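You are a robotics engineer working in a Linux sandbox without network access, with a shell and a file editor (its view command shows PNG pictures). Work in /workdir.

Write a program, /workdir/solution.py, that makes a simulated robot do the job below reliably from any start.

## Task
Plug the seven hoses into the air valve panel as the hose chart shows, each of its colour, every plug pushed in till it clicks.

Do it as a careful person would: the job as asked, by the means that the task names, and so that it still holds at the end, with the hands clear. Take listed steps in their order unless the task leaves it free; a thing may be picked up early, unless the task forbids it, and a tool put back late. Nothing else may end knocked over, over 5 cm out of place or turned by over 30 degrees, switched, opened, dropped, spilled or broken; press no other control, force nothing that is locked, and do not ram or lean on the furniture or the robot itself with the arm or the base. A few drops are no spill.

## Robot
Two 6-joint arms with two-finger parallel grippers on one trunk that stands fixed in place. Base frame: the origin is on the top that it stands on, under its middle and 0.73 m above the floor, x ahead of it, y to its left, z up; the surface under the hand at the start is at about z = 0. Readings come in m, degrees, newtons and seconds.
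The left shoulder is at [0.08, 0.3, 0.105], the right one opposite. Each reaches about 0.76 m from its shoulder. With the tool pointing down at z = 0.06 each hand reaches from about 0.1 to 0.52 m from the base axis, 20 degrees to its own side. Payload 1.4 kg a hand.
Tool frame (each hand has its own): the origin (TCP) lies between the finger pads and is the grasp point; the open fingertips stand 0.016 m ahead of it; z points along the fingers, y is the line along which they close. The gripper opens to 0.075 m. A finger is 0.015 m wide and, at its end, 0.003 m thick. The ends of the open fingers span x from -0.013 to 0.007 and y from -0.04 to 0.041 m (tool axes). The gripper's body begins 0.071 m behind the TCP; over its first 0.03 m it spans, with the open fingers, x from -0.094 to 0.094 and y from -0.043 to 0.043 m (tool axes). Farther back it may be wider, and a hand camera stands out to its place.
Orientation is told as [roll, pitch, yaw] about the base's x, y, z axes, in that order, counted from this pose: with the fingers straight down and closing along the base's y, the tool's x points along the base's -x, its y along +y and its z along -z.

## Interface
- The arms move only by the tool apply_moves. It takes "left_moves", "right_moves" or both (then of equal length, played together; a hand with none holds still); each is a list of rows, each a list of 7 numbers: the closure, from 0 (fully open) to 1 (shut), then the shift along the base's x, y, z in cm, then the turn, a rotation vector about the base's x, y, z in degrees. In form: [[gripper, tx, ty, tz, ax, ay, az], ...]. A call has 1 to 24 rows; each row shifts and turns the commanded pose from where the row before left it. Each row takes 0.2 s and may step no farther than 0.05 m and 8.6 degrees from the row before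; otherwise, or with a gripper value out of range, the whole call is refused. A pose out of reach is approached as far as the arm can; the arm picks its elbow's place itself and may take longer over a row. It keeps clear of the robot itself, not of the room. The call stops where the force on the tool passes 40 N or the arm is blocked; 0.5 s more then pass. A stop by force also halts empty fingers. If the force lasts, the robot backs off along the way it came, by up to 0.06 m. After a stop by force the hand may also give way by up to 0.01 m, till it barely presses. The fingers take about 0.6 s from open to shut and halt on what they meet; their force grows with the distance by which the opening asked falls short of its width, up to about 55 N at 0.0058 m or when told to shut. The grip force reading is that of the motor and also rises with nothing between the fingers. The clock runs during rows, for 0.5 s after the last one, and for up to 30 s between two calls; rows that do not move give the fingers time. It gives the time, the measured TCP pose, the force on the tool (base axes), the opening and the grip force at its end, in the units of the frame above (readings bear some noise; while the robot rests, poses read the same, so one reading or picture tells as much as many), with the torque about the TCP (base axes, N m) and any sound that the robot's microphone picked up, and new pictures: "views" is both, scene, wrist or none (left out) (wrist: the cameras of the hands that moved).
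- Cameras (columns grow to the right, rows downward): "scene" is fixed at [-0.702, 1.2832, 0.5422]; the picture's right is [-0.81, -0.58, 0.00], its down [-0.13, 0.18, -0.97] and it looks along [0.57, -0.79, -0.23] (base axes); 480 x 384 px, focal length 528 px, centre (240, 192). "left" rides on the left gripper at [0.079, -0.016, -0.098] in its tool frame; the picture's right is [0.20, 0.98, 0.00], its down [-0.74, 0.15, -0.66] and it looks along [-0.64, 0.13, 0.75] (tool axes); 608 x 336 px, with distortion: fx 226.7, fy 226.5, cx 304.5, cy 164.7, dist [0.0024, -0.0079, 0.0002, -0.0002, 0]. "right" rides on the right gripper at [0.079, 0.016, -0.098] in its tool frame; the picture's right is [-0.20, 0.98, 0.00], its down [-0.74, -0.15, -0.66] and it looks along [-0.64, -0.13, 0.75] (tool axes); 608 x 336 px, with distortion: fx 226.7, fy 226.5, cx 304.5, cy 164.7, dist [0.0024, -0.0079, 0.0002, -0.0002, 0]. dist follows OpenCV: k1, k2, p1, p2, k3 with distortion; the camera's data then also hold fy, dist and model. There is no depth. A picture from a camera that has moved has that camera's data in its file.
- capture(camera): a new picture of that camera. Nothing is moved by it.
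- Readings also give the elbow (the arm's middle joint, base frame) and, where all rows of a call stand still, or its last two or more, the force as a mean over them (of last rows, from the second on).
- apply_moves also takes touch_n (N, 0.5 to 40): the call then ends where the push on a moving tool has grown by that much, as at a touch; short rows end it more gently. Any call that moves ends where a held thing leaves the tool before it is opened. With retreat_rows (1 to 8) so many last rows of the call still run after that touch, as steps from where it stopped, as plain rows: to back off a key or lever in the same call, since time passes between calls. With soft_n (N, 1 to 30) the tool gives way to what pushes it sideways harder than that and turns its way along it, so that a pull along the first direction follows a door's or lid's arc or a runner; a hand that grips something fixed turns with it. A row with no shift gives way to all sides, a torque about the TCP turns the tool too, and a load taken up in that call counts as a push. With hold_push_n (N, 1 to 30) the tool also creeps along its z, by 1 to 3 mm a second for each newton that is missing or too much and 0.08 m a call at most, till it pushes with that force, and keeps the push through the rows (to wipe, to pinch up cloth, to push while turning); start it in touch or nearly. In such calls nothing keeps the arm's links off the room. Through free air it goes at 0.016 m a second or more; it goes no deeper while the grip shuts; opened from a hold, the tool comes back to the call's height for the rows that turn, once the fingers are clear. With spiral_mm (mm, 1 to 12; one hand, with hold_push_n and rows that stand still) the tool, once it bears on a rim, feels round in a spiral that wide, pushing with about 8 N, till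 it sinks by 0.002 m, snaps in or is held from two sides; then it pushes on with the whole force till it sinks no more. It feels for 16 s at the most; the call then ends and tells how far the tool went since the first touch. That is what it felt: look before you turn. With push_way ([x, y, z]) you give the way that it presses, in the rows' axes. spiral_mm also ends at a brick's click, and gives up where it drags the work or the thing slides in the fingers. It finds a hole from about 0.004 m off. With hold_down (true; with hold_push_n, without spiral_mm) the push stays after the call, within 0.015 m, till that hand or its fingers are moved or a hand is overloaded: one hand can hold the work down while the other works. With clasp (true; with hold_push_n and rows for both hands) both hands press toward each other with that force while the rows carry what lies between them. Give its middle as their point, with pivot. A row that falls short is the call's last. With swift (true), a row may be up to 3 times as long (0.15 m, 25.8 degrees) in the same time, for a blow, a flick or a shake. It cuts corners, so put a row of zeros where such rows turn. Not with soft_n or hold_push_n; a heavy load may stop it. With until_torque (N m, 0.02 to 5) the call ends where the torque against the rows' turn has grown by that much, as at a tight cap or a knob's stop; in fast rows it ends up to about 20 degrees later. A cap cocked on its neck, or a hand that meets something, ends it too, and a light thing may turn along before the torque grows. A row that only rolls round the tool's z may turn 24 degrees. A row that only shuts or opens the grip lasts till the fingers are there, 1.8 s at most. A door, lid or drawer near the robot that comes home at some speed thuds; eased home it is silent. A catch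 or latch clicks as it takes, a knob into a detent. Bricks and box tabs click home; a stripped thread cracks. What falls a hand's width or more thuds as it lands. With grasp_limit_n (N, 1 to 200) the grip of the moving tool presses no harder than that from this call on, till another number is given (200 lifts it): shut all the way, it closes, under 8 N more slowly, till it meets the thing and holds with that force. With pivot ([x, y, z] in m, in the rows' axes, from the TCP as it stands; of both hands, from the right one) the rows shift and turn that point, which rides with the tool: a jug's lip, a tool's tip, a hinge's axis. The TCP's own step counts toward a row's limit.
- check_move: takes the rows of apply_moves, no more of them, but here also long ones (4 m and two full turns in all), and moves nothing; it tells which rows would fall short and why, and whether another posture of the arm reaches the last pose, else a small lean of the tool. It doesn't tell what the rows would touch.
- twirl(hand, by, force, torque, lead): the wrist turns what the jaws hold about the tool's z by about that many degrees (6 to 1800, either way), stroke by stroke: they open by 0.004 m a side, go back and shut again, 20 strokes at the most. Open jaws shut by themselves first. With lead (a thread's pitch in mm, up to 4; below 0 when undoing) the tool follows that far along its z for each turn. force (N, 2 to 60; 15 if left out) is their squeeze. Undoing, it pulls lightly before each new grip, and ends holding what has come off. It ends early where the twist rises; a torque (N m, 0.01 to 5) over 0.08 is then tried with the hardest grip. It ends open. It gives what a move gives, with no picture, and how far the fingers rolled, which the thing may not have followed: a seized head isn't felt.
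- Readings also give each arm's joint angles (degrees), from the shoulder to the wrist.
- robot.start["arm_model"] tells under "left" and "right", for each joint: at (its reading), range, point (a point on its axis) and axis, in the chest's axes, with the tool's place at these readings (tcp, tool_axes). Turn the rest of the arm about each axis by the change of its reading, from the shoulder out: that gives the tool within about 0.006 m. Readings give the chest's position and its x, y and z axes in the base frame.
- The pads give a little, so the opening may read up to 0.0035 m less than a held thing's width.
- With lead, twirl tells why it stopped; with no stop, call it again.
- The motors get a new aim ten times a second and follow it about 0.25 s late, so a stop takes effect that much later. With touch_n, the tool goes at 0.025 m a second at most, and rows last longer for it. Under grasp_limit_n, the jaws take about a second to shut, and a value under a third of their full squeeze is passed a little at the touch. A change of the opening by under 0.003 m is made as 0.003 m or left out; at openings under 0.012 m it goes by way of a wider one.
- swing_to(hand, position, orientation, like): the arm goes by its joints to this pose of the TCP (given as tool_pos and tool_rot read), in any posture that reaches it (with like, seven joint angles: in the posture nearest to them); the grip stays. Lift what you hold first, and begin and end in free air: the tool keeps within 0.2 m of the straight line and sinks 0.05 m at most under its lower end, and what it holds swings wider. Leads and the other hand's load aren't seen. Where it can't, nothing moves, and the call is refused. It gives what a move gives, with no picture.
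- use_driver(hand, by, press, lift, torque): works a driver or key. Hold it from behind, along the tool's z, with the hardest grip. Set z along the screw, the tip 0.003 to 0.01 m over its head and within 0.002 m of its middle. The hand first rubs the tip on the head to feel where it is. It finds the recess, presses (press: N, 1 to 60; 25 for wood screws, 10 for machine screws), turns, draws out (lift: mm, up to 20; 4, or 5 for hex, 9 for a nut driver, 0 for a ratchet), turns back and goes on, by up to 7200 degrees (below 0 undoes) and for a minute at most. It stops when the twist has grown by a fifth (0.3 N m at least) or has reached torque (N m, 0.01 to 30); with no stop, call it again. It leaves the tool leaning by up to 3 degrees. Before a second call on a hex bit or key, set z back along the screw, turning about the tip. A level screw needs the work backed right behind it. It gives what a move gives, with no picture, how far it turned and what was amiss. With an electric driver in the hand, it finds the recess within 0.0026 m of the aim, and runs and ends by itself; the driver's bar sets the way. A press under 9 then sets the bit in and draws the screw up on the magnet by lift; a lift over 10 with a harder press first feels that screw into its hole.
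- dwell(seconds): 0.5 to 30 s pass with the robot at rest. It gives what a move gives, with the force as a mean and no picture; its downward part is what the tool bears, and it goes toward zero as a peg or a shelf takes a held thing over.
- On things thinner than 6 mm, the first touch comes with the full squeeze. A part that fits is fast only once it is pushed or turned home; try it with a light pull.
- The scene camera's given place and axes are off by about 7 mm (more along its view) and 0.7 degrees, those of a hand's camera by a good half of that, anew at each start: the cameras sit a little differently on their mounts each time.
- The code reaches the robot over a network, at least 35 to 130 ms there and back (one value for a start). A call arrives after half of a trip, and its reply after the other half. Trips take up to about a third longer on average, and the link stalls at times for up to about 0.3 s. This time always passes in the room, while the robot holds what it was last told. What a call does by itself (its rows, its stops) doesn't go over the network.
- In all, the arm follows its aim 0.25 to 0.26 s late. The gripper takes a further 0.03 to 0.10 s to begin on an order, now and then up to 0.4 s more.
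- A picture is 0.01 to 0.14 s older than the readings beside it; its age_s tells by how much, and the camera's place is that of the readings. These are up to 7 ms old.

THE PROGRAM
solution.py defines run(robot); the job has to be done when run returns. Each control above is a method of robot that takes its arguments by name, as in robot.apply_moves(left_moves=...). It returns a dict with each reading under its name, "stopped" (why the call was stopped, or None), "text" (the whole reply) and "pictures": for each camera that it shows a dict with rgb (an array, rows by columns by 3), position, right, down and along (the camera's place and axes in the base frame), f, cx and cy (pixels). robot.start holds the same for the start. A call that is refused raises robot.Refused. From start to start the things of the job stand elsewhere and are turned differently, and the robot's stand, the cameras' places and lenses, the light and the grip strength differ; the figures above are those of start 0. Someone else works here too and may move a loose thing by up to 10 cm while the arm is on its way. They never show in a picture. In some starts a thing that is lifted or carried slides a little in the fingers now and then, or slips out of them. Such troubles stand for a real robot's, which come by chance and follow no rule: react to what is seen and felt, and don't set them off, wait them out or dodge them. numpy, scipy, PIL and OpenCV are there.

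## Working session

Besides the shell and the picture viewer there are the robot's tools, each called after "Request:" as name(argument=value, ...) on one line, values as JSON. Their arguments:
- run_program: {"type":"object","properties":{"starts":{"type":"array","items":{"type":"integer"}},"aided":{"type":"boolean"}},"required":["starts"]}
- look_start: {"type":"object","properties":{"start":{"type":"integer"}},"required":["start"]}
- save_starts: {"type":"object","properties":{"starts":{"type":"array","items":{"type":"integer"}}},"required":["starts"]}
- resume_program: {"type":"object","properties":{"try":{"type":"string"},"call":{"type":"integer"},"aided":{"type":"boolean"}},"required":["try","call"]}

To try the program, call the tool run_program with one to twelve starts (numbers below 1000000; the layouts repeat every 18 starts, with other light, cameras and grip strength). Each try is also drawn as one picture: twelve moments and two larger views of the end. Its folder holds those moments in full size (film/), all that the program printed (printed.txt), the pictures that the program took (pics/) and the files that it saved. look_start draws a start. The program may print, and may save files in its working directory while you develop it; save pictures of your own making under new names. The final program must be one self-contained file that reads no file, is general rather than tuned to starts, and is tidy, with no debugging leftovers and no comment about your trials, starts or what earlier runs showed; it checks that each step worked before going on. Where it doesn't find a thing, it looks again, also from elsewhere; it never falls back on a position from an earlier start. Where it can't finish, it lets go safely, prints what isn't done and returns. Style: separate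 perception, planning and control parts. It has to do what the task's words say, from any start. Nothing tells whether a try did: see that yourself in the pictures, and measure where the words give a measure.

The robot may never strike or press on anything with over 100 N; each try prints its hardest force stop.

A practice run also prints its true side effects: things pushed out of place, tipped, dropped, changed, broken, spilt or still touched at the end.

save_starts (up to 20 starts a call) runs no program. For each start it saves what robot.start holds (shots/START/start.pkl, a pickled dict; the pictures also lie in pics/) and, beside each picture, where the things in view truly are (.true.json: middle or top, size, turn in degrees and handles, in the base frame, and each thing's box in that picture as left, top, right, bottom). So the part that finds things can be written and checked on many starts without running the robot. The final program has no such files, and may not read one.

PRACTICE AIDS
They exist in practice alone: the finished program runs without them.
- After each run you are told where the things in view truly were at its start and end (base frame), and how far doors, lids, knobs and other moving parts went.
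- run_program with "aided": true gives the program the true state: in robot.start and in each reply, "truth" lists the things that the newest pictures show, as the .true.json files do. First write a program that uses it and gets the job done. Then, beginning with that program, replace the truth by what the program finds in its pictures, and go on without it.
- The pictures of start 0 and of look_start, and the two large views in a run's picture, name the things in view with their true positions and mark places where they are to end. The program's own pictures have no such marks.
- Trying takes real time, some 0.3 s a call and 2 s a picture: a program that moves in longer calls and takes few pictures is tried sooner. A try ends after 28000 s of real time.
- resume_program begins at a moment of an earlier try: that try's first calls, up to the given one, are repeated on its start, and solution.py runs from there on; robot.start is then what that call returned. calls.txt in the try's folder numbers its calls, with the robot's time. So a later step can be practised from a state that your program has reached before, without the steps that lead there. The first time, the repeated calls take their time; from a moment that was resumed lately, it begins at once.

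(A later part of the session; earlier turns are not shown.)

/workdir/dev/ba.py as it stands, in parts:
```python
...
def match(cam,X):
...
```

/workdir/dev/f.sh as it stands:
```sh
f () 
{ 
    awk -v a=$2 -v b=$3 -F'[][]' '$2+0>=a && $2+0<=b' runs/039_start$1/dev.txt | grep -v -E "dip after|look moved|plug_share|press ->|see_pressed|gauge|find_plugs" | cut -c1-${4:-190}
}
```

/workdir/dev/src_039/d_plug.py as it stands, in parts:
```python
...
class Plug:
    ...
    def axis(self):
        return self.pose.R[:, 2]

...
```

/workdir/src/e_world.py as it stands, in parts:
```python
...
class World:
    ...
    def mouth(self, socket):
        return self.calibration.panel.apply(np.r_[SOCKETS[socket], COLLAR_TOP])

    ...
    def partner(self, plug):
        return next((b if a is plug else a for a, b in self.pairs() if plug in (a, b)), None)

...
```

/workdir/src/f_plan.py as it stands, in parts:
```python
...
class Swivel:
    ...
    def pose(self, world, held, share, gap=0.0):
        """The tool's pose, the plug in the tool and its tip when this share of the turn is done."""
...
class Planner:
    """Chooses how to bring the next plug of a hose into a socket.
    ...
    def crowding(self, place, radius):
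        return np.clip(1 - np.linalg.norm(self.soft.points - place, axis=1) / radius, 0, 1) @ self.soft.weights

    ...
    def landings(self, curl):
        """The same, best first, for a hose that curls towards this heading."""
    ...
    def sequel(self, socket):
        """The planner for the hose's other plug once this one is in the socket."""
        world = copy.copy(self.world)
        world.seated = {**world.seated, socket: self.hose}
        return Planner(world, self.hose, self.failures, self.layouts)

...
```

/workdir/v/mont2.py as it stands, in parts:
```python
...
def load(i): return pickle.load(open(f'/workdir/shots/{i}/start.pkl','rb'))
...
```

```bash
cd /workdir; . dev/f.sh; f 91 518 560 200 | head -50
```

```text
[518]  insert -> True (123.2s)
[518] plug_in ==== (Hose(colour='blue', sockets=(2, 9)), None, 0) sim 868 real 2484 pics 110
[519]   travel -> right [137.  62. 110.] h 78 lean 0 F [0.6 0.2 1. ] (5.1s)
[521]   travel -> right [210.  38. 110.] h 156 lean 0 F [0.  2.7 0.4] (4.3s)
[523]   travel -> right [294. -89. 110.] h 84 lean 26 F [1.5 2.8 1.8] (7.7s)
[524]  scan -> blue [239.  12.  26.] ax[ 2.4  1.5 -9.6] sc 0.70| truth d[-1. -1.  0.] tilt 16 (est 17) views 3 sure 1 (25.9s)
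[526]  travel -> right [ 213. -458.  190.] h -46 lean 23 F [ 1.2  0.5 -2. ] (11.3s)
[526]  take left blue [239.  12.  26.] ax[ 2.4  1.5 -9.6] sc 0.70 | p[ 6.2  0.  15.3] phi 40 along -7.5 | tool [232.  16.  40.] h -64 lean 51 o 30 ol -1 cost 5.3 gap 11 side 17
[527]   travel -> left [216.  36.  77.] h -64 lean 51 F [ 0.6 -0.6  1.7] (5.4s)
[528]   find_again -> True blue [239.  11.  26.] ax[ 2.   1.9 -9.6] sc 0.70 drop 0.0 err [ 17.1 -20.7 -40.4] | truth d[-0. -1.  0.] tilt 16 (est 16) (2.1s)
[531]   find_again -> True blue [240.  11.  26.] ax[ 2.7  1.  -9.6] sc 0.70 drop 0.0 err [ 0.2  1.1 -1.6] | truth d[-2. -0. -0.] tilt 16 (est 17) (1.6s)
[533]  take -> p[ 8.   0.  16.4] phi 46 along -9.5 w 12.3 (25.9s)
[533]  stand_up inner [-61. 100.] sense -1 slope 55 end 90
[536]     HELD UP q [ 56.4  -8.5 110.5  44.8  93.6 -19.8] goal [ 42.   13.2  99.3  63.   83.8 -44.8] from [ 63.7 -14.9 134.8  20.2 100.8  -8.1] 11 "time_s: 911.3\nleft_tool_pos: [0.2634, 0.0397, 0.151
[536]     TROUBLE run the left arm was held up
[536]  put_down none
[539] plug_in ==== (Hose(colour='blue', sockets=(2, 9)), None, 1) sim 919 real 2598 pics 115
[540]   travel -> left [213.  90. 110.] h -54 lean 26 F [ 1.1 -2.7  2.6] (4.3s)
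[543]   travel -> left [188.  12. 110.] h -156 lean 0 F [0.4 0.3 1.2] (9.5s)
[545]   travel -> left [137. -62. 110.] h -78 lean 0 F [-0.7  5.  -0.3] (4.0s)
[547]   travel -> left [333. 143. 110.] h -30 lean 26 F [ 2.8 -1.4  1.1] (5.9s)
[548]  scan -> blue [263.  27.  59.] ax[ 4.1 -0.  -9.1] sc 0.72| truth d[-1. -0. -0.] tilt 25 (est 24) views 4 sure 1 (35.4s)
[549]  travel -> left [213. 458. 190.] h 46 lean 23 F [ 0.5 -1.4 -1.9] (7.0s)
[549]  take right blue [263.  27.  59.] ax[ 4.1 -0.  -9.1] sc 0.72 | p[ 0.5  0.  18. ] phi 90 along -7.5 | tool [255.  28.  75.] h 126 lean 24 o 44 ol 1 cost 4.2 gap 9 side 20
[551]   travel -> right [243.  28. 118.] h 126 lean 24 F [-0.3 -0.2  0.3] (12.1s)
[552]   find_again -> True blue [263.  27.  59.] ax[ 4.1 -0.3 -9.1] sc 0.72 drop 0.0 err [ 15.5   0.8 -40.2] | truth d[-1. -0. -0.] tilt 25 (est 24) (1.5s)
[555]   find_again -> True blue [262.  27.  59.] ax[ 4.2 -0.3 -9.1] sc 0.72 drop 0.0 err [-1.4  1.9  3.6] | truth d[-1. -0. -0.] tilt 25 (est 25) (1.8s)
[558]   find_again -> True blue [263.  27.  59.] ax[ 4.3 -0.4 -9. ] sc 0.72 drop 0.0 err [ 0.9 -1.2  1.2] | truth d[-1. -0. -0.] tilt 25 (est 26) (1.6s)
[560]  take -> p[ 2.1 -0.  16.7] phi 89 along -6.2 w 12.3 (31.8s)
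[560]  insert 9 [344.  21.  68.] h 150 lean 1 land None curl None
```

```bash
cd /workdir; cat > dev/t47.py <<'EOF'
import re,glob,sys,collections
rows=collections.defaultdict(list)
for d in sorted(sum([glob.glob('/workdir/runs/%s_start*'%p) for p in sys.argv[1:]],[])):
    try: L=open(d+'/dev.txt').read()
    except: continue
    for blk in L.split('plug_in ====')[1:]:
        m=re.search(r"take [lr]\w+ (\w+) .*?phi (-?\d+) .* o (\d+) ol (-?\d) cost \S+ gap (-?\d+)",blk)
        if not m: continue
        t=re.search(r'TROUBLE \w+ (.*)',blk); ok='insert -> True' in blk
        phi=int(m[2]); k=(m[1],'second' if m[5]!='-1' else 'first','<25' if phi<25 else '25-55' if phi<55 else '55-105' if phi<105 else '>105',m[4])
        rows[k].append('' if ok and 'pop' not in blk else (d[-9:].replace('start','')+' '+('POP ' if 'pop' in blk else '')+(t[1][4:30] if t else '')))
for k in sorted(rows): print(k,len(rows[k]),'fail',sum(map(bool,rows[k])),[r for r in rows[k] if r])
EOF
python3 dev/t47.py 038 039
```

```text
('blue', 'first', '25-55', '-1') 1 fail 0 []
('blue', 'first', '<25', '-1') 26 fail 5 ['8_85 fingers did not close on t', '_103 blue plug is no longer whe', '_103 fingers did not close on t', '_103 fingers did not close on t', '_106 blue plug is no longer whe']
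('blue', 'first', '>105', '1') 32 fail 3 ['_101 blue plug is no longer whe', '_105 plug did not turn between ', '9_90 blue plug is no longer whe']
('blue', 'second', '25-55', '-1') 31 fail 11 ['8_80 plug does not sit well in ', '8_82 fingers did not close on t', '8_85 blue plug keeps moving awa', '_101 plug does not sit well in ', '_101 fingers did not get down t', '_105 left arm was held up', '9_91 left arm was held up', '9_91 POP ', '9_91 POP ', '9_94 plug did not turn between ', '9_95 left arm was held up']
('blue', 'second', '55-105', '-1') 2 fail 2 ['8_82 fingers did not close on t', '8_82 blue plug has moved']
('blue', 'second', '55-105', '1') 5 fail 2 ['9_91 POP plug does not sit well in ', '9_97 blue plug is no longer whe']
('blue', 'second', '<25', '-1') 21 fail 7 ['8_75 plug did not go into socke', '8_82 fingers did not close on t', '_103 plug did not go into socke', '_106 plug could not be brought ', '_106 plug could not be brought ', '_106 plug could not be brought ', '9_90 plug has slipped out']
('blue', 'second', '>105', '1') 17 fail 9 ['8_73 plug could not be brought ', '8_75 left arm was held up', '8_79 plug did not turn between ', '8_80 plug did not turn between ', '_101 plug did not turn between ', '_101 blue plug keeps moving awa', '_105 plug could not be brought ', '9_90 plug did not turn between ', '9_99 blue plug has moved']
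('red', 'first', '<25', '-1') 19 fail 3 ['8_82 POP fingers did not close on t', '8_82 fingers did not close on t', '_100 plug could not be turned']
('red', 'first', '>105', '1') 40 fail 7 ['8_73 red plug is no longer wher', '8_74 fingers did not close on t', '8_78 fingers did not close on t', '8_82 fingers did not close on t', '8_85 plug did not turn between ', '_101 plug has slipped out', '9_99 plug did not turn between ']
('red', 'second', '25-55', '-1') 6 fail 2 ['8_72 fingers did not close on t', '8_72 fingers did not close on t']
('red', 'second', '55-105', '-1') 1 fail 1 ['8_72 fingers did not close on t']
('red', 'second', '55-105', '1') 2 fail 2 ['8_72 red plug has moved', '8_72 fingers did not close on t']
('red', 'second', '<25', '-1') 33 fail 12 ['8_72 fingers did not close on t', '8_72 red plug is no longer wher', '8_72 red plug has moved', '8_74 plug did not turn between ', '8_74 red plug has moved', '8_74 fingers did not close on t', '8_76 plug could not be brought ', '8_76 right arm was held up', '8_76 plug did not turn between ', '8_76 plug did not turn between ', '8_82 plug did not turn between ', '9_94 red plug has moved']
('red', 'second', '>105', '1') 39 fail 10 ['8_74 left arm was held up', '8_81 red plug keeps moving away', '8_81 red plug keeps moving away', '8_81 fingers did not get down t', '8_85 left arm was held up', '8_85 plug did not turn between ', '_103 left arm was held up', '9_90 plug did not turn between ', '9_95 fingers did not get down t', '9_95 plug did not turn between ']
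('yellow', 'first', '<25', '-1') 17 fail 2 ['_103 POP ', '9_93 yellow plug is no longer w']
('yellow', 'first', '>105', '1') 34 fail 4 ['_103 se is out of reach', '_105 POP ', '9_93 fingers did not get down t', '9_93 yellow plug is no longer w']
('yellow', 'second', '25-55', '-1') 4 fail 3 ['9_91 plug has slipped out', '9_91 se is out of reach', '9_93 plug could not be turned']
('yellow', 'second', '<25', '-1') 25 fail 10 ['8_75 fingers did not close on t', '8_77 left arm was held up', '8_78 fingers did not close on t', '9_91 fingers did not close on t', '9_91 fingers did not close on t', '9_91 plug has slipped out', '9_93 plug could not be turned', '9_93 se is out of reach', '9_93 plug could not be brought ', '9_93 se is out of reach']
('yellow', 'second', '>105', '1') 37 fail 10 ['8_73 plug could not be brought ', '8_74 plug did not turn between ', '8_75 yellow plug keeps moving a', '8_75 yellow plug keeps moving a', '8_78 fingers did not close on t', '8_81 plug could not be brought ', '8_81 plug could not be brought ', '_103 plug did not turn between ', '9_91 plug could not be brought ', '9_91 fingers did not close on t']
```

```bash
cd /workdir; sed -n 296,457p src/d_plug.py; grep -h -B7 "did not turn" runs/039_start*/dev.txt | grep -E "stand_up|lean short|points_back|measure_held" | cut -c1-210
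```

```text
def spin_frame(axis, closing):
    """A plug's axes with z along its axis and x as near to the fingers' closing line as can be."""
    z = unit(axis)
    x = unit(closing - z * (closing @ z))
    return np.column_stack([x, skew(z) @ x, z])


def holding(angle, along):
    """A plug in the tool frame, held at a place on its axis and turned from the tool's x towards its z."""
    axis = np.array([math.cos(angle), 0.0, math.sin(angle)])
    return Pose(PAD - along * axis, spin_frame(axis, np.array([0.0, 1.0, 0.0])))


def hold_angle(held):
    return (math.atan2(held.R[2, 2], held.R[0, 2]) + math.pi / 2) % (2 * math.pi) - math.pi / 2


def hold_place(held):
    return held.local(PAD)[2]


def swivelled(held, angle):
    """The held plug after it has turned between the pads to this angle."""
    pivot, R = held.apply(UP * hold_place(held)), turn([0, hold_angle(held) - angle, 0])
    return Pose(pivot + R @ (held.p - pivot), R @ held.R)


def tool_for(centre, axis, closing, held):
    return Pose(centre, spin_frame(axis, closing)) @ held.inverse()


def covered(view, pose, *parts):
    """The rows and columns of the pixels that these parts of a plug cover, as far as they are not hidden."""
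    mask = np.zeros(view.grey.shape, np.uint8)
    for rings in parts:
        pixels = view.project(pose.apply(np.vstack([OCTAGON * radius + UP * z for radius, z in rings])))
        cv2.fillConvexPoly(mask, cv2.convexHull(np.rint(16 * pixels).astype(np.int32)), 1, shift=4)
    x, y, width, height = cv2.boundingRect(mask)
    rows, columns = np.nonzero(mask[y:y + height, x:x + width] & (view.horizon[y:y + height, x:x + width] > 0))
    return rows + y, columns + x


def coverage(view, colour, pose):
    """How many pixels within the outline of the plug's body have its colour, and how many have not."""
    coloured = view.colours[COLOURS.index(colour)][covered(view, pose, BODY_RINGS)]
    return coloured.sum(), (1 - coloured).sum()


def plug_share(view, colour, pose):
    """The share of a plug's outline at this pose that has its colour, or None if the view cannot tell."""
    view = view.of(colour)
    if not view.shows(pose.apply(np.outer((-0.008, 0.0, 0.008), UP))).all():
        return None
    hits, misses = coverage(view, colour, pose)
    return float(hits / (hits + misses)) if hits + misses > 80 else None


def hose_on_collar(view, mouth, plug):
    """The level direction in which to push a hose off this socket's collar, or None if there is none on it.

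    plug is the pose of the plug that is held over the socket. A hose that looks too wide is higher up.
    """
    offsets = grid(*[np.arange(-12, 13) * MM] * 2, [0.0])
    places, tint = mouth + offsets + UP * HOSE_RADIUS, view.colours.max(0)
    tint[covered(view, plug, [(BODY_FLAT + 0.002, z) for z in (BODY_HALF + 0.001, CONE_END)])] = 0
    offsets = offsets[view.shows(places) & (view.sample(tint, places) > 0.6)]
    if (np.linalg.norm(offsets, axis=1) < 0.0065).sum() < 5:
        return None
    spreads, axes = np.linalg.eigh(np.cov(offsets[:, :2].T))
    across = np.r_[axes[:, 0], 0.0]
    return across * math.copysign(1.0, across @ offsets.mean(0)) if spreads[0] < HOSE_RADIUS ** 2 else None


def slid_to(view, held, miss):
    """The held plug, moved along the camera's line of sight until miss(plug) is zero."""
    step = MM * unit(held.apply(UP * BODY_HALF) - view.pose.p)
    return held.shifted(step * miss(held) / (miss(held) - miss(held.shifted(step))))


def off_pads(held):
    """How far the plug's axis passes from the middle of the pads."""
    return held.local(PAD)[1]


def tilt_evidence(view, colour, held):
    """How well the rear rim, the cone's end and the stem's tip are seen where this pose puts them."""
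    near = math.copysign(1.0, held.local(view.pose.p)[1])

    def rises(radius, places):
        points = held.apply(grid((-0.0013, 0.0, 0.0013), [near * radius], places))
        light = [np.log(view.sample(view.grey, points + way * 0.0008 * held.R[:, 2]) + 5) for way in (-1, 1)]
        return np.tanh((light[1] - light[0]).reshape(3, -1).mean(0) / 0.2)

    face = np.abs(rises(BODY_FLAT, np.arange(-0.009, 0.004, 0.001))).max()
    return (rises(RIM_RADIUS, [-BODY_HALF])[0] - 0.8 * face + 0.3 * abs(rises(CONE_RADII[1], [CONE_END])[0])
            + 0.4 * abs(rises(STEM_RADIUS, [STEM_END - STEM_BEVEL])[0]))


def best_hold(view, colour, expected, angles):
    """The hold at one of these angles whose outline suits the view best: its score, itself and its coloured share.

    Dark pixels, as in the shade of the fingers, count little against it.
    """
    tint, best = np.minimum(1, view.colours[COLOURS.index(colour)] / 0.6), (-np.inf, None, 0.0)
    unlike = (1 - tint) * (0.25 + 0.75 * np.clip((view.grey - 40) / 60, 0.25, 1))
    for angle, aside, along in grid(angles, (-3, 0, 3), np.arange(-8, 9, 2)):
        guess = swivelled(expected, angle) @ Pose(np.array([0.0, aside, along]) * MM, np.eye(3))
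        body = covered(view, guess, BODY_RINGS, CONE_RINGS)
        hits, misses = tint[body].sum(), unlike[body].sum()
        stem = tint[covered(view, guess, BODY_RINGS, CONE_RINGS, STEM_RINGS)].sum() - hits
        score = hits - 2 * misses - 1.5 * stem - 8 * (along / 3) ** 2 - 50 * (aside / 3) ** 2
        best = max(best, (score, guess, hits / (hits + misses + 20)), key=lambda option: option[0])
    return best


def points_back(view, colour, expected):
    """Whether the held plug's stem points away from the camera's side of the hand instead of along the fingers."""
    back, ahead = (best_hold(view.of(colour), colour, expected, np.radians(np.arange(*span, 7)))[0]
                   for span in ((150, 200), (46, 112)))
    return back > ahead + 45


def is_upright(held, leeway=0.0):
    return UPRIGHT[0] - leeway < hold_angle(held) < UPRIGHT[1] + leeway


def fit_held_plug(view, colour, expected, miss, leeway):
    """The plug between the fingers, from a view posed in the tool frame, and whether it was seen clearly.

    One view does not tell how far away the plug is; miss(plug) is zero where that is right. The angle
    can only be measured on a plug that is near upright, and is sought within about the leeway. Returns
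    None for the plug if it is not there.
    """
    view, best = view.of(colour), (-np.inf, None, 0.0)
    if not is_upright(expected, 0.15):
        _, held, share = best_hold(view, colour, expected, [hold_angle(expected)])
        return held if share > 0.6 else None, False
    for angle, along in grid(np.arange(-leeway, leeway + 0.01, 0.1), np.arange(-8, 9) * MM):
        guess = swivelled(expected, hold_angle(expected) + angle) @ Pose(UP * along, np.eye(3))
        hits, misses = coverage(view, colour, guess)
        score = hits - 1.5 * misses - 25 * (abs(angle) > 0.05) - 100 * abs(angle) - 8 * (along / 0.003) ** 2
        if score > best[0]:
            best = (score, guess, hits / (hits + misses + 20))
    _, held, share = best
    if share < 0.6:
        return None, False
    if not is_upright(held):
        return held, False
    held, _ = fit_plug([view], colour, held, (0.0005, 0.002, 0.002, 0.01, 0.01, 0.03), (4, 3, 2))
    edge = held.apply([0.0, math.copysign(BODY_FLAT, held.local(view.pose.p)[1]), BODY_RINGS[1][1]])
    turns = grid([0], hold_angle(held) - np.radians(np.arange(42, 114, 0.85)), [0])
    tilts = [Pose(edge + R @ (held.p - edge), R @ held.R) for R in map(turn, turns)]
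    tilts = [slid_to(view, tilt, miss) for tilt in tilts]
    scores = [tilt_evidence(view, colour, tilt) - ((hold_angle(tilt) - hold_angle(expected)) / leeway) ** 2
              for tilt in tilts]
    held = tilts[np.argmax(scores)]
    for _ in range(2):
        held, share = fit_plug([view], colour, held, (0.0006, 0.0005, 0.001, 0.03, 0.015, 0.1), (2,),
                               (body_marks, rim_marks, stem_marks))
        held = slid_to(view, held, miss)
    return held, bool(max(scores) > 0.5 and share > 0.62)
[606]  stand_up wall [-105.  110.] sense 1 slope 25 end 80
[609]   measure_held -> p[-10.8   0.   13.1] phi 171 along -11.6 w 12.7 | truth d[-4.  2.  3.] tilt 65 (est 65) 
[612]   lean short [-9.1 -0.6 -1.5] grip 8.5 w 13.4
[615]   points_back -> True 
[615]   TROUBLE stand_up the plug did not turn between the fingers
[613]  stand_up wall [-105. -152.] sense 1 slope 25 end 80
[615]   measure_held -> p[-12.4   0.   19.3] phi 171 along -14.2 w 12.5 | truth d[-7.  2. 13.] tilt 68 (est 65) 
[618]   lean short [-10.4  -3.5   0.9] grip 6.8 w 13.7
[621]   points_back -> True 
[621]   TROUBLE stand_up the plug did not turn between the fingers
[492]  stand_up wall [-50. 162.] sense 1 slope 25 end 80
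[494]   measure_held -> p[-9.2  0.  13.4] phi 169 along -10.0 w 11.8 | truth d[ 0.  3. -0.] tilt 66 (est 65) 
[497]   lean short [-7.9  3.1  3.8] grip 8.7 w 12.6
[500]   points_back -> True 
[500]   TROUBLE stand_up the plug did not turn between the fingers
[224]  stand_up wall [107. 144.] sense 1 slope 14 end 60
[226]   measure_held -> p[-8.1  0.  13.9] phi 160 along -9.3 w 12.0 | truth d[-16. -51.   1.] tilt 1 (est 77) 
[238]   lean short [ 26.5   0.7 -32.1] [ 26.1   0.5 -32. ] [ 25.9   0.5 -31.9] [ 25.6   0.5 -31.8] [ 25.1   0.6 -31.7] [ 24.2   0.5 -30.8] grip 6.0 w 12.9
[241]   points_back -> True 
[241]   TROUBLE stand_up the plug did not turn between the fingers
[693]  stand_up wall [-105.  110.] sense 1 slope 25 end 80
[696]   measure_held -> p[-9.1  0.  11.8] phi 170 along -9.7 w 12.0 | truth d[-1. -1.  1.] tilt 66 (est 67) 
[700]   lean short [-8.2 -1.   0.1] grip 9.4 w 12.6
[703]   points_back -> True 
[703]   TROUBLE stand_up the plug did not turn between the fingers
[617]  stand_up inner [-61. 100.] sense -1 slope 70 end 80
[619]   measure_held -> p[ 6.6  0.  15.1] phi 41 along -7.6 w 12.4 | truth d[-0. -0. -0.] tilt 23 (est 20) 
[626]   lean short [6.2 0.5 3.2] [4.1 0.1 4. ] [1.2 0.1 4.2] [ 0.2 -0.1  4.2] [-17.    3.1   4.5] grip 3.5 w 13.0
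[629]   TROUBLE stand_up the plug did not turn between the fingers
[784]  stand_up wall [-105.  152.] sense 1 slope 25 end 80
[786]   measure_held -> p[-4.2  0.  12.8] phi 169 along -5.0 w 11.7  
[797]   lean short [ 23.5   0.1 -13.9] [ 23.1   0.2 -14. ] [ 22.8   0.4 -14. ] [ 22.4   0.3 -13.8] [ 22.1   0.7 -13.7] [ 21.8   0.4 -13.6] grip 8.6 w 12.4
[800]   points_back -> True 
[800]   TROUBLE stand_up the plug did not turn between the fingers
[142]   measure_held -> p[-10.8   0.   17. ] phi 170 along -12.2 w 11.7 | truth d[-2.  1. -2.] tilt 65 (est 65) 
[145]   lean short [-10.4   4.4   5.9] grip 7.7 w 0.0
[148]   points_back -> True 
[148]   TROUBLE stand_up the plug did not turn between the fingers
```

```bash
cd /workdir; cat > dev/t48.py <<'EOF'
import re,glob,sys,collections,numpy as np
rows=[]
for d in sorted(sum([glob.glob('/workdir/runs/%s_start*'%p) for p in sys.argv[1:]],[])):
    try: L=open(d+'/dev.txt').read()
    except: continue
    for blk in re.split(r'\] +stand_up (?=wall|inner)',L)[1:]:
        blk=re.split(r'\] +(?:insert \d|put_down|plug_in ====)',blk)[0]
        h=re.match(r'(\w+) \[ *(-?\d+)\. +(-?\d+)\.\] sense (-?\d) slope (\d+) end (\d+)',blk)
        m=re.findall(r'measure_held -> .*? phi (-?\d+) along (\S+)',blk); l=re.search(r'lean short \[ *(\S+) +(\S+) +([^\]]+)\].* grip (\S+) w (\S+)',blk)
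        if not(h and m and l): continue
        t=re.search(r'TROUBLE \w+ the plug (.*)',blk)
        rows.append((h[1],int(h[2]),int(h[3]),int(h[4]),int(h[5]),int(h[6]),int(m[0][0]),float(m[0][1]),float(l[1]),float(l[3]),float(l[4]),t[1][:12] if t else '',int(m[-1][0]),d[-11:]))
G=collections.defaultdict(list)
for r in rows: G[(r[0],r[3],r[4])].append(r)
for k in sorted(G): print(k,len(G[k]),'grip %.1f'%np.mean([r[10] for r in G[k]]),'fails',[(r[1],r[2],r[6],r[7],r[8],r[10],r[11]) for r in G[k] if r[11]])
X=[r for r in rows if r[3]==1 and r[4]==25]
print('grips',np.histogram([r[10] for r in X],np.arange(2,13))[0]); print(collections.Counter((r[1],r[2]) for r in X))
EOF
python3 dev/t48.py 038 039
```

```text
('inner', -1, 14) 2 grip 3.6 fails []
('inner', -1, 25) 8 grip 5.7 fails [(28, -152, 1, -8.2, 9.0, 0.3, 'could not be')]
('inner', -1, 40) 11 grip 12.8 fails [(28, 110, 10, -11.2, -2.7, 43.5, 'did not turn'), (28, 152, 5, -8.6, 13.8, 6.6, 'did not turn'), (28, 110, 1, -7.1, 13.2, 5.8, 'did not turn')]
('inner', -1, 55) 48 grip 6.4 fails [(-61, -100, 41, 0.0, 6.9, 7.7, 'does not sit'), (-61, 100, 20, -6.5, 3.8, 3.2, 'has slipped '), (-94, -68, 31, -6.5, -0.4, 6.9, 'has slipped '), (46, -79, 31, -13.0, 6.5, 0.1, 'could not be')]
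('inner', -1, 70) 18 grip 6.8 fails [(-61, 100, 41, -7.6, 6.2, 3.5, 'did not turn')]
('inner', 1, 55) 10 grip 5.9 fails []
('inner', 1, 70) 11 grip 7.4 fails []
('wall', -1, 14) 2 grip 6.5 fails []
('wall', -1, 25) 75 grip 6.6 fails [(18, 162, 0, -8.9, 21.9, 0.5, 'did not turn'), (82, 144, -11, -14.3, -9.6, 2.9, 'could not be')]
('wall', -1, 40) 9 grip 6.8 fails []
('wall', -1, 55) 1 grip 6.1 fails []
('wall', -1, 70) 5 grip 6.5 fails []
('wall', 1, 14) 7 grip 6.4 fails [(-105, 57, 169, -9.2, -13.0, 6.0, 'did not turn'), (107, 144, 160, -9.3, 26.5, 6.0, 'did not turn')]
('wall', 1, 25) 156 grip 6.0 fails [(-105, -152, 171, -14.8, 0.5, 5.6, 'did not turn'), (-105, -110, 172, -10.0, -9.0, 9.0, 'did not turn'), (107, 144, 170, -10.0, -5.7, 9.3, 'did not turn'), (18, 162, 169, -6.3, 3.1, 6.2, 'did not turn'), (-105, 110, 171, -11.6, -9.1, 8.5, 'did not turn'), (-105, -152, 171, -14.2, -10.4, 6.8, 'did not turn'), (-50, 162, 169, -10.0, -7.9, 8.7, 'did not turn'), (-105, 110, 170, -9.7, -8.2, 9.4, 'did not turn'), (-105, 152, 169, -5.0, 23.5, 8.6, 'did not turn'), (18, 162, 170, -12.2, -10.4, 7.7, 'did not turn')]
('wall', 1, 40) 7 grip 5.7 fails []
('wall', 1, 55) 1 grip 8.7 fails []
('wall', 1, 70) 27 grip 6.8 fails []
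grips [ 0  1 21 57 51 15  7  3  0  0]
Counter({(18, 162): 19, (-5, 162): 18, (82, 144): 16, (18, -162): 14, (-105, 152): 12, (-50, -162): 12, (-105, -152): 12, (107, 144): 8, (-105, -11): 7, (-105, -57): 6, (-95, -162): 5, (-72, -162): 5, (-95, 162): 4, (-105, 110): 3, (-105, -110): 3, (-105, 34): 2, (-105, 11): 2, (-50, 162): 2, (-105, -34): 1, (-105, 57): 1, (-27, 162): 1, (-105, -131): 1, (-27, -162): 1, (-72, 162): 1})
```

```bash
cd /workdir; for s in 91 93 94 103; do grep -h -B7 "out of reach" runs/039_start$s/dev.txt | grep -v -E "dip after|look moved|plug_share|see_pressed|find_plugs" | cut -c1-170; echo ======; done; grep -h -B9 "could not be brought" runs/039_start*/dev.txt | grep -v -E "dip after|look moved|plug_share|see_pressed|find_plugs|points_back|travel" | cut -c1-170
```

```text
[117] plug_in ==== (Hose(colour='red', sockets=(12, 14)), 5, 0) sim 214 real 470 pics 32
[117]  unplug left from 5 | p[ 3.1  0.  17.5] phi 70 along -7.5 | tool [377. 159.  69.] h -90 lean 20
[118]   travel -> left [377. 168. 108.] h -90 lean 20 F [ 0.7 -0.8  0.3] (3.6s)
[124]    > heard: pop
[124]   draw_out -> True (5.3s)
[125]  unplug -> p[ 3.6  0.  16.3] phi 70 along -6.5 w 12.3 (24.7s)
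[125]  insert 14 [464.  20.  68.] h -90 lean 20 land None curl 60
[125]     TROUBLE joints a pose is out of reach
[125]  put_down [234. -43.  70.] h -30 lean 0
[126]   travel -> left [234. -43.  70.] h -30 lean 0 F [ 1.6 -1.9  0.3] (15.5s)
[127]   STOP stopped in row 8 (left hand): the force on the tool changed by as much
[129]   > left hand out of reach, approached as far as the arm can: row 7 (row 7: joint 4 at its end (1 is at the shoulder); short by 0.008 m and 0.0 degrees)
--
[1211]   measure_held -> p[-4.   1.5  9.2] phi 70 along 2.7 w 12.3 | truth d[-3. -2. -3.] tilt 66 (est 0) 
[1216]     UNCLEAR p[2.8 1.  0.5] phi 108 along 10.2
[1216]    measure_held -> p[2.8 1.  0.5] phi 108 along 10.2 w 12.3 | truth d[ -2. -10.  -9.] tilt 68 (est 37) 
[1216]   gauge -> False (12.7s)
[1217]     TROUBLE joints a pose is out of reach
======
[383]   measure_held -> p[ 4.1  0.3 16.2] phi 58 along -6.7 w 11.8 | truth d[-2.  5. -3.] tilt 16 (est 12) 
[383]   brush [ 0.9  0.5 -0. ]
[388]     measure_held -> p[ 2.4 -0.1 19.5] phi 54 along -8.4 w 11.8 | truth d[-1.  2.  1.] tilt 13 (est 13) 
[388]    gauge -> True (19.8s)
[388]     TROUBLE joints a pose is out of reach
--
[497]     UNCLEAR p[ 5.7  0.3 14.1] phi 83 along -4.1
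[497]    measure_held -> p[ 4.5  0.8 14.2] phi 74 along -4.6 w 11.4 | truth d[ 5. -1. -5.] tilt 43 (est 3) 
[497]   gauge -> True (23.0s)
[509]   > right hand out of reach, approached as far as the arm can: row 1 (row 1: joint 4 at its end (1 is at the shoulder); short by 0.009 m and 2.0 degrees)
--
[568]     UNCLEAR p[ 7.3  0.5 18.6] phi 82 along -9.0
[568]    measure_held -> p[ 7.3  0.5 18.6] phi 82 along -9.0 w 11.7 | truth d[ 1.  4. -2.] tilt 27 (est 6) 
[568]   gauge -> True (23.8s)
[581]     TROUBLE joints a pose is out of reach
======
[167]     TROUBLE joints a pose is out of reach
======
[55]   travel -> left [476. 540. 110.] h -60 lean 26 F [-4.7 -1.4 -1.5] (5.6s)
[56]  scan -> red [439. 517.   9.] ax[ 7.8  5.9 -2.3] sc 0.77 views 3 sure 1 (25.6s)
[56]  take left red [439. 517.   9.] ax[ 7.8  5.9 -2.3] sc 0.77 | p[-10.3   0.   12.4] phi 170 along -11.0 | tool [430. 512.  22.] h 38 lean 6 o 30 ol 1 cost 3.2 gap 23 s
[60]     > left hand out of reach, approached as far as the arm can: row 7 (row 7: joint 4 at its end (1 is at the shoulder); short by 0.012 m and 0.0 degrees)
[60]     HELD UP q [-29.4  43.3  36.8  82.6  90.6 -27.5] goal [-33.5  47.5  50.3  81.2  84.8   6.1] from [-25.7  22.9  85.3  46.5  91.1 -77. ] 13 "time_s: 125.2\nleft_too
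--
[324]   gauge -> True (14.1s)
[330]    > heard: snap
[330]   press -> (0.014, 20) tip [ -4.9  -0.7 -20. ] tilt [-1.8  0.1] F [-0.9 -0.2 25.2] w 11.8 (9.1s)
[331]   press -> (0.013, 0) tip [ -1.3  -1.5 -14.4] tilt [-0.8 -0.2] F [-0.7 -0.4  5. ] w 11.8 (5.6s)
[333]   > left hand out of reach, approached as far as the arm can: row 5 (row 5: joint 6 at its end (1 is at the shoulder); short by 0.01 m and 1.0 degrees)
--
[469]   press -> (0.015, 27) tip [-2.7 -2.1 -3.1] tilt [0.3 0.2] F [-0.7  0.1  5.2] w 11.8 (2.3s)
[470]   press -> (0.008, 3) tip [-1.9 -2.3 -3.9] tilt [0.2 0.2] F [ 0.7  0.8 12.3] w 11.8 (1.9s)
[471]   measure_held -> p[ 6.3 -0.4 17.7] phi 75 along -8.4 w 11.8 | truth d[-0.  1. -0.] tilt 2 (est 1) 
[472]    STOP stopped in row 11 (right hand): the arm was blocked; the commanded pos
[472]   press -> (0.015, 27) tip [-1.  -2.5  0.4] tilt [-0.8  1.8] F [2.  3.5 6.3] w 11.8 (8.2s)
[473]   press -> (0.013, 0) tip [-2.2 -0.9 -0.2] tilt [1.1 1.2] F [ 2.3  0.4 14.6] w 11.8 (2.8s)
[474]     TROUBLE joints a pose is out of reach
--
[759]  take left blue [302. -10.  12.] ax[-5.9  8.1 -0.1] sc 0.76 | p[11.5  0.  10.5] phi 0 along -11.0 | tool [311. -17.  22.] h -54 lean 21 o 30 ol -1 cost 13.0 gap -1 
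[760]   travel -> left [311. -17.  67.] h -54 lean 21 F [-3.2  2.6  0. ] (10.0s)
[761]   find_again -> True blue [301.  -7.  11.] ax[-5.9  8.1  0.1] sc 0.76 drop 0.0 err [ -1.7   1.5 -54.4] | truth d[ 2.  1. -6.] tilt 90 (est 90) 
[763]   STOP stopped in row 3 (left hand): the force on the tool changed by as much
[764]   find_again -> True blue [299.  -5.  11.] ax[-5.7  8.2  0.5] sc 0.76 drop 5.0 err [-0.2  1.6 -5.9] | truth d[ 3. -1. -5.] tilt 90 (est 87) 
[765]   CLOSED w 0.0 dz 12.3
[765]   TROUBLE take the fingers did not close on the plug's body
[767] > left hand out of reach, approached as far as the arm can: row 7 (row 7: joint 4 at its end (1 is at the shoulder); short by 0.005 m and 0.0 degrees)
======
[824]   measure_held -> p[ 1.3  0.2 18.7] phi 84 along -8.3 w 11.7 | truth d[-1.  4.  2.] tilt 21 (est 20) 
[834]   lean short [0.2 1.3 1. ] [-0.2  1.3  1.1] [-0.6  1.2  1.2] [-0.8  1.2  1.2] [-0.9  0.9  1.3] [-1.1  0.8  1.3] [-1.1  0.7  1.1] [-1.4  0.6  1.2] grip 9.1 w 12.3
[837]   measure_held -> p[ 1.5  0.4 18.6] phi 83 along -8.2 w 11.7 | truth d[-1.  5.  0.] tilt 14 (est 14) 
[837]  put_down [225.  43.  70.] h -90 lean 0
[841]  TROUBLE plug_in the plug could not be brought upright
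--
[532]  take right blue [175. 222.   7.] ax[-1.8 -9.8 -0. ] sc 1.00 | p[10.  0.  5.] phi -30 along -11.0 | tool [175. 228.  16.] h 80 lean 31 o 21 ol -1 cost 33.0 gap 28 s
[535]   find_again -> True blue [175. 227.   7.] ax[-2.  -9.8  0. ] sc 1.00 drop 0.0 err [ 23.1   8.7 -36.5] | truth d[-1.  1. -1.] tilt 90 (est 90) (1.8s)
[537]   STOP stopped in row 6 (right hand): the force on the tool changed by as muc
[538]   find_again -> True blue [177. 225.   7.] ax[-1.7 -9.9  0.1] sc 1.00 drop 0.3 err [-1.6 -1.3 -3.7] | truth d[-1.  1. -1.] tilt 90 (est 90) (1.7s)
[542]  take -> p[14.3  0.   6. ] phi -31 along -14.1 w 11.5 (31.2s)
[542]  put_down none
[543]   STOP stopped in row 2 (right hand): the force on the tool changed by as muc
[545]  TROUBLE plug_in the plug could not be brought upright
--
[550]  scan -> blue [161. 237.   7.] ax[-3.4 -9.4 -0.2] sc 0.98| truth d[-1.  2.  0.] tilt 90 (est 89) views 2 sure 1 (15.4s)
[550]  take right blue [161. 237.   7.] ax[-3.4 -9.4 -0.2] sc 0.98 | p[10.  0.  5.] phi -30 along -11.0 | tool [164. 242.  16.] h 70 lean 32 o 21 ol -1 cost 32.3 gap 25 s
[552]   find_again -> True blue [161. 238.   7.] ax[-3.5 -9.4 -0.2] sc 0.98 drop 0.0 err [ -3.6   0.3 -50. ] | truth d[-1.  1.  0.] tilt 90 (est 89) (1.5s)
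[554]   STOP stopped in row 6 (right hand): the force on the tool changed by as muc
[555]   find_again -> True blue [160. 237.   7.] ax[-3.5 -9.4 -0.1] sc 0.98 drop 1.0 err [-1.3 -1.  -3.5] | truth d[0. 2. 0.] tilt 90 (est 89) 
[559]  take -> p[10.7  0.   7.7] phi -30 along -10.2 w 11.9 (25.5s)
[559]  put_down none
[560]   STOP stopped in row 2 (right hand): the force on the tool changed by as muc
[562]  TROUBLE plug_in the plug could not be brought upright
--
[572]   find_again -> True blue [130. 269.   7.] ax[-7.1 -7.1  0. ] sc 0.90 drop 0.0 err [  1.    1.1 -46.3] | truth d[1. 0. 0.] tilt 90 (est 90) 
[574]   STOP stopped in row 6 (right hand): the force on the tool changed by as muc
[575]   find_again -> True blue [128. 270.   7.] ax[-7.1 -7.1  0.1] sc 0.90 drop 1.3 err [-5.2 -1.1 -9.3] | truth d[2. 2. 0.] tilt 90 (est 90) (1.8s)
[578]   STOP stopped in row 5 (right hand): the force on the tool changed by as muc
[579]   find_again -> True blue [128. 270.   7.] ax[-7.3 -6.9 -0. ] sc 0.90 drop 1.2 err [-2.9  0.3 -9.1] | truth d[2. 2. 0.] tilt 90 (est 90) (1.6s)
[583]  take -> p[15.3 -0.   9.5] phi -30 along -13.3 w 11.5 (46.3s)
[583]  put_down none
[584]   STOP stopped in row 1 (right hand): the force on the tool changed by as muc
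[586]  TROUBLE plug_in the plug could not be brought upright
--
[331]   measure_held -> p[ 4.3  0.4 16.9] phi 59 along -7.5 w 11.9 | truth d[0. 0. 1.] tilt 46 (est 49) 
[334]   lean short [-2.6 -0.5  2.1] grip 7.0 w 12.6
[337]   measure_held -> p[ 1.3  0.2 17. ] phi 83 along -6.6 w 11.9 | truth d[-0.  0. -0.] tilt 1 (est 2) 
[337]  put_down [376. 380.  70.] h 90 lean 0
[341]  TROUBLE plug_in the plug could not be brought upright
--
[524]     UNCLEAR p[13.   1.5 -3. ] phi 80 along 11.2
[524]    measure_held -> p[14.4  3.4 -3.5] phi 74 along 9.7 w 11.7 | truth d[ 13.   1. -14.] tilt 91 (est 6) 
[524]   gauge -> False (20.8s)
[527]    UNCLEAR p[13.9  1.6 -5.6] phi 83 along 14.4
[527]   measure_held -> p[13.9  1.6 -5.6] phi 83 along 14.4 w 11.7 | truth d[ 13.   2. -13.] tilt 90 (est 8) 
[527]  insert -> False (192.1s)
[527]  put_down [ 377. -341.   70.] h 90 lean 0
[533]  TROUBLE plug_in the plug could not be brought upright
```

```bash
cd /workdir; python3 dev/att.py 039 93 | cut -c1-260 | head -30; ls runs/039_start93/ck_*
```

```text
== 039_start93 ['END sim 1422 real 4239 pics 170']
  10 t  21 r12-14 1 l z 6 tilt 90 phi   0 lean  5 side  5 c  7.6 gap -1 |-0 W25>90 -0 81 I5 ? 83. 78 78. 78.. OK
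  53 t 103 r12-14 2 l z 9 tilt 76 phi 160 lean  8 side  5 c  3.1 gap 27 |160 W25>80 160 79 I12 79. 80.. OK
  91 t 170 r12-14 U l from 5 phi 70 lean 20 FAIL unplug: fingers did not close on the p
 104 t 194 r12-14 U l from 5 phi 70 lean 20 FAIL unplug: fingers did not close on the p
 112 t 205 r12-14 U l from 5 phi 70 lean 20 FAIL unplug: fingers did not close on the p
 123 t 225 r12-14 U l from 5 phi 70 lean 20 FAIL unplug: fingers did not close on the p
 131 t 237 r12-14 U l from 5 phi 70 lean 20 FAIL unplug: fingers did not close on the p
 139 t 251 r12-14 U l from 5 phi 70 lean 20 FAIL unplug: fingers did not close on the p
 148 t 265 r12-14 U l from 5 phi 70 lean 20 FAIL unplug: fingers did not close on the p
 156 t 280 r12-14 U l from 5 phi 70 lean 20 FAIL unplug: fingers did not close on the p
 164 t 294 r12-14 U l from 5 phi 70 lean 20 FAIL unplug: fingers did not close on the p
 176 t 312 r12-14 U l from 5 phi 70 lean 20 FAIL unplug: fingers did not close on the p
 185 t 328 r12-14 U l from 5 phi 70 lean 20 FAIL unplug: fingers did not close on the p
 195 t 345 r11-13 1 l z 6 tilt 90 phi 170 lean 11 side  5 c  5.3 gap -1 |170 W25>80 170 79 I13 79. 80.. OK
 237 t 410 r11-13 2 l z10 tilt 74 phi  20 lean 10 side  9 c  4.6 gap 15 |20 N55>80 20 77 I11 77. 77... 74 OK
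 291 t 492 y7-8 1 r z 6 tilt 90 phi 170 lean 10 side  1 c  6.4 gap -1 |171 W25>80 171 77 I7 79. 81.. OK
 328 t 561 y7-8 2 r z 7 tilt 92 phi   0 lean  2 side  1 c  7.0 gap 21 |1 N25>70 1 FAIL stand_up: plug could not be turned
 353 t 607 y7-8 2 r z24 tilt 63 phi  20 lean 10 side  7 c  5.7 gap 12 |14 N40>70 14 ? 69 I8 58. 54 FAIL joints: se is out of reach
 393 t 694 y7-8 2 r z 7 tilt 89 phi  30 lean 29 side  3 c 10.0 gap -0 |31 N55>70 31 FAIL stand_up: plug could not be turned
 420 t 746 y7-8 U r from 7 phi 80 lean 10 I7 79. 79.. OK
 445 t 787 y7-8 2 r z17 tilt123 phi -20 lean 39 side 34 c 11.1 gap 17 |-20 N14>70 -20 ? 68 I8 53 replan N70>70 55 ? 67 I8 ? 76 replan I8 ? 74.. ? 74. ? 74 ? 74.. ? 74 ? 83 replan FAIL plug_in: plug could not be brought upri
 535 t 942 y7-8 2 r z10 tilt108 phi   0 lean 18 side  4 c 10.2 gap 11 |1 N25>70 1 ? 75 I8 ? 75.. ? 82. FAIL joints: se is out of reach
 586 t1026 y7-8  FAIL plug_in: other plug of the hose in sock
 612 t1104 y7-8 1 r z 6 tilt 90 phi 170 lean 10 side  0 c 10.3 gap -1 FAIL take: fingers did not get down to th
 632 t1161 y7-8 1 r z 7 tilt 93 phi  10 lean 14 side  3 c 13.8 gap -1 FAIL take: yellow plug is no longer where
 640 t1180 y7-8 1 r z 9 tilt103 phi 170 lean 25 side 10 c 10.4 gap -1 FAIL take: yellow plug is no longer where
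 650 t1212 y7-8 1 l z 7 tilt 90 phi 170 lean 10 side  2 c 10.3 gap -1 |170 W25>70 170 67 I3 ? 68. ? 68............ ? 68. ? 68........... ? 71. ? 71.. OK
runs/039_start93/ck_10.pkl
runs/039_start93/ck_104.pkl
runs/039_start93/ck_112.pkl
runs/039_start93/ck_123.pkl
runs/039_start93/ck_131.pkl
runs/039_start93/ck_139.pkl
runs/039_start93/ck_148.pkl
runs/039_start93/ck_156.pkl
runs/039_start93/ck_164.pkl
runs/039_start93/ck_176.pkl
runs/039_start93/ck_185.pkl
runs/039_start93/ck_195.pkl
runs/039_start93/ck_237.pkl
runs/039_start93/ck_291.pkl
runs/039_start93/ck_328.pkl
runs/039_start93/ck_353.pkl
runs/039_start93/ck_393.pkl
runs/039_start93/ck_420.pkl
runs/039_start93/ck_445.pkl
runs/039_start93/ck_53.pkl
runs/039_start93/ck_535.pkl
runs/039_start93/ck_586.pkl
runs/039_start93/ck_612.pkl
runs/039_start93/ck_632.pkl
runs/039_start93/ck_640.pkl
runs/039_start93/ck_650.pkl
runs/039_start93/ck_794.pkl
runs/039_start93/ck_91.pkl
```

```bash
cd /workdir; . dev/f.sh; f 93 291 345 170 | head -24; cat > dev/t49.py <<'EOF'
__name__='<run_path>'; import sys; ARGS=sys.argv[1:]; sys.argv=['x','v']; exec(open('/workdir/dev/t10.py').read())
job=pickle.load(open('/workdir/runs/039_start93/ck_291.pkl','rb')); w=job.world
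for p in w.plugs: print(p.colour,(p.pose.p*1000).round(),p.axis.round(2),w.partner(p) is not None)
hose=CHART[3]; P=Planner(w,hose,0); print(P.sockets,w.mouth(7))
for n in P.sockets:
    S=P.sequel(n)
    for c,pl in S.landings(None)[:10]: print(n,'%.1f'%c,(pl*1000).round(),'crowd %.1f %.1f'%(S.crowding(pl,0.06),S.crowding(pl,0.09)))
EOF
python3 dev/t49.py
```

```text
[291]  insert -> True (169.6s)
[291] plug_in ==== (Hose(colour='yellow', sockets=(7, 8)), None, 0) sim 492 real 1275 pics 63
[293]  travel -> left [213. 458. 190.] h 46 lean 23 F [1.9 1.5 2. ] (14.2s)
[293]  take right yellow [ 408. -261.    6.] ax[-2.1  9.8 -0. ] sc 0.93 | p[-10.3   0.   12.4] phi 170 along -11.0 | tool [ 410. -273.   17.] h 102 lean 10 o 30 ol 1 cost
[295]   travel -> right [ 410. -273.   62.] h 102 lean 10 F [-3.1 -1.7 -1.1] (8.5s)
[296]   find_again -> True yellow [ 405. -261.    6.] ax[-1.9  9.8 -0. ] sc 0.93 drop 0.0 err [ -4.9  -4.1 -44.3] | truth d[-2. -2. -0.] tilt 90 (est 90) (1.7s)
[298]   STOP stopped in row 5 (right hand): the force on the tool changed by as muc
[299]   find_again -> True yellow [ 404. -262.    6.] ax[-1.8  9.8  0.1] sc 0.93 drop 0.1 err [ 0.   0.6 -0.1] | truth d[-2. -1. -1.] tilt 90 (est 90) 
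[301]  take -> p[-10.9   0.   12.4] phi 171 along -11.5 w 11.8 (25.2s)
[301]  stand_up wall [  18. -162.] sense 1 slope 25 end 80
[302]   travel -> right [ 385. -183.   66.] h 90 lean 16 F [1.1 0.1 0.5] (13.7s)
[303]   measure_held -> p[-10.9   0.   12.4] phi 171 along -11.5 w 11.8 | truth d[-2.  0. -1.] tilt 65 (est 65) 
[308]   lean short [ 3.1  0.3 -1.2] [ 1.2  0.2 -1. ] [-3.1 -0.4 -1.3] grip 4.8 w 12.8
[311]   points_back -> False 
[311]   measure_held -> p[ 2.6 -0.8 19.3] phi 77 along -9.1 w 11.7 | truth d[-2. -1.  1.] tilt 1 (est 2) 
[311]  insert 7 [ 377. -118.   71.] h 124 lean 13 land [ 264. -311.   10.] curl 210
[312]   travel -> right [ 228. -373.  104.] h 71 lean 13 F [-0.5 -0.2  2.3] (17.2s)
[313]   travel -> right [ 373. -120.   99.] h 124 lean 13 F [-2.1 -2.  -0.9] (12.6s)
[314]   measure_held -> p[ 2.5 -1.  19.8] phi 79 along -9.5 w 11.7 | truth d[-2. -1.  2.] tilt 2 (est 2) 
[317]    measure_held -> p[ 4.2 -0.5 17.4] phi 81 along -7.4 w 11.7 | truth d[-2.  2.  0.] tilt 3 (est 6) 
[325]    > heard: snap
[328]  insert -> True (80.3s)
[328] plug_in ==== (Hose(colour='yellow', sockets=(7, 8)), None, 0) sim 561 real 1464 pics 70
[329]   travel -> right [ 319. -273.  110.] h 96 lean 0 F [-0.1  0.3  1.4] (6.4s)
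yellow [ 408. -261.    6.] [-0.21  0.98 -0.  ] True
yellow [364. 245.   7.] [ 0. -1.  0.] True
yellow [319. 246.   6.] [ 0. -1. -0.] True
yellow [ 365. -269.    6.] [-0.18  0.98 -0.  ] True
blue [ 177. -111.    6.] [0.04 1.   0.01] True
blue [ 326. -200.    6.] [0.09 1.   0.  ] True
blue [157. 211.   6.] [-0.6  -0.8   0.01] True
blue [193. 183.   6.] [-0.61 -0.79 -0.  ] True
blue [ 371. -205.    6.] [ 0.09  1.   -0.  ] True
blue [ 222. -114.    6.] [ 0.02  1.   -0.  ] True
[7] [ 0.38 -0.12  0.04]
7 3.6 [ 491. -310.   10.] crowd 0.0 0.4
7 3.9 [ 437. -333.   10.] crowd 1.2 3.8
7 4.0 [ 266. -310.   10.] crowd 0.0 1.8
7 5.5 [ 379. -340.   10.] crowd 3.5 8.7
7 5.7 [ 321. -333.   10.] crowd 4.4 7.4
7 6.0 [ 289. -271.   10.] crowd 1.1 5.0
7 6.4 [ 252. -243.   10.] crowd 0.7 3.7
7 6.9 [ 425. -289.   10.] crowd 3.3 7.8
7 7.2 [ 332. -289.   10.] crowd 7.1 12.4
7 7.3 [162. -57.  10.] crowd 1.0 3.1
```

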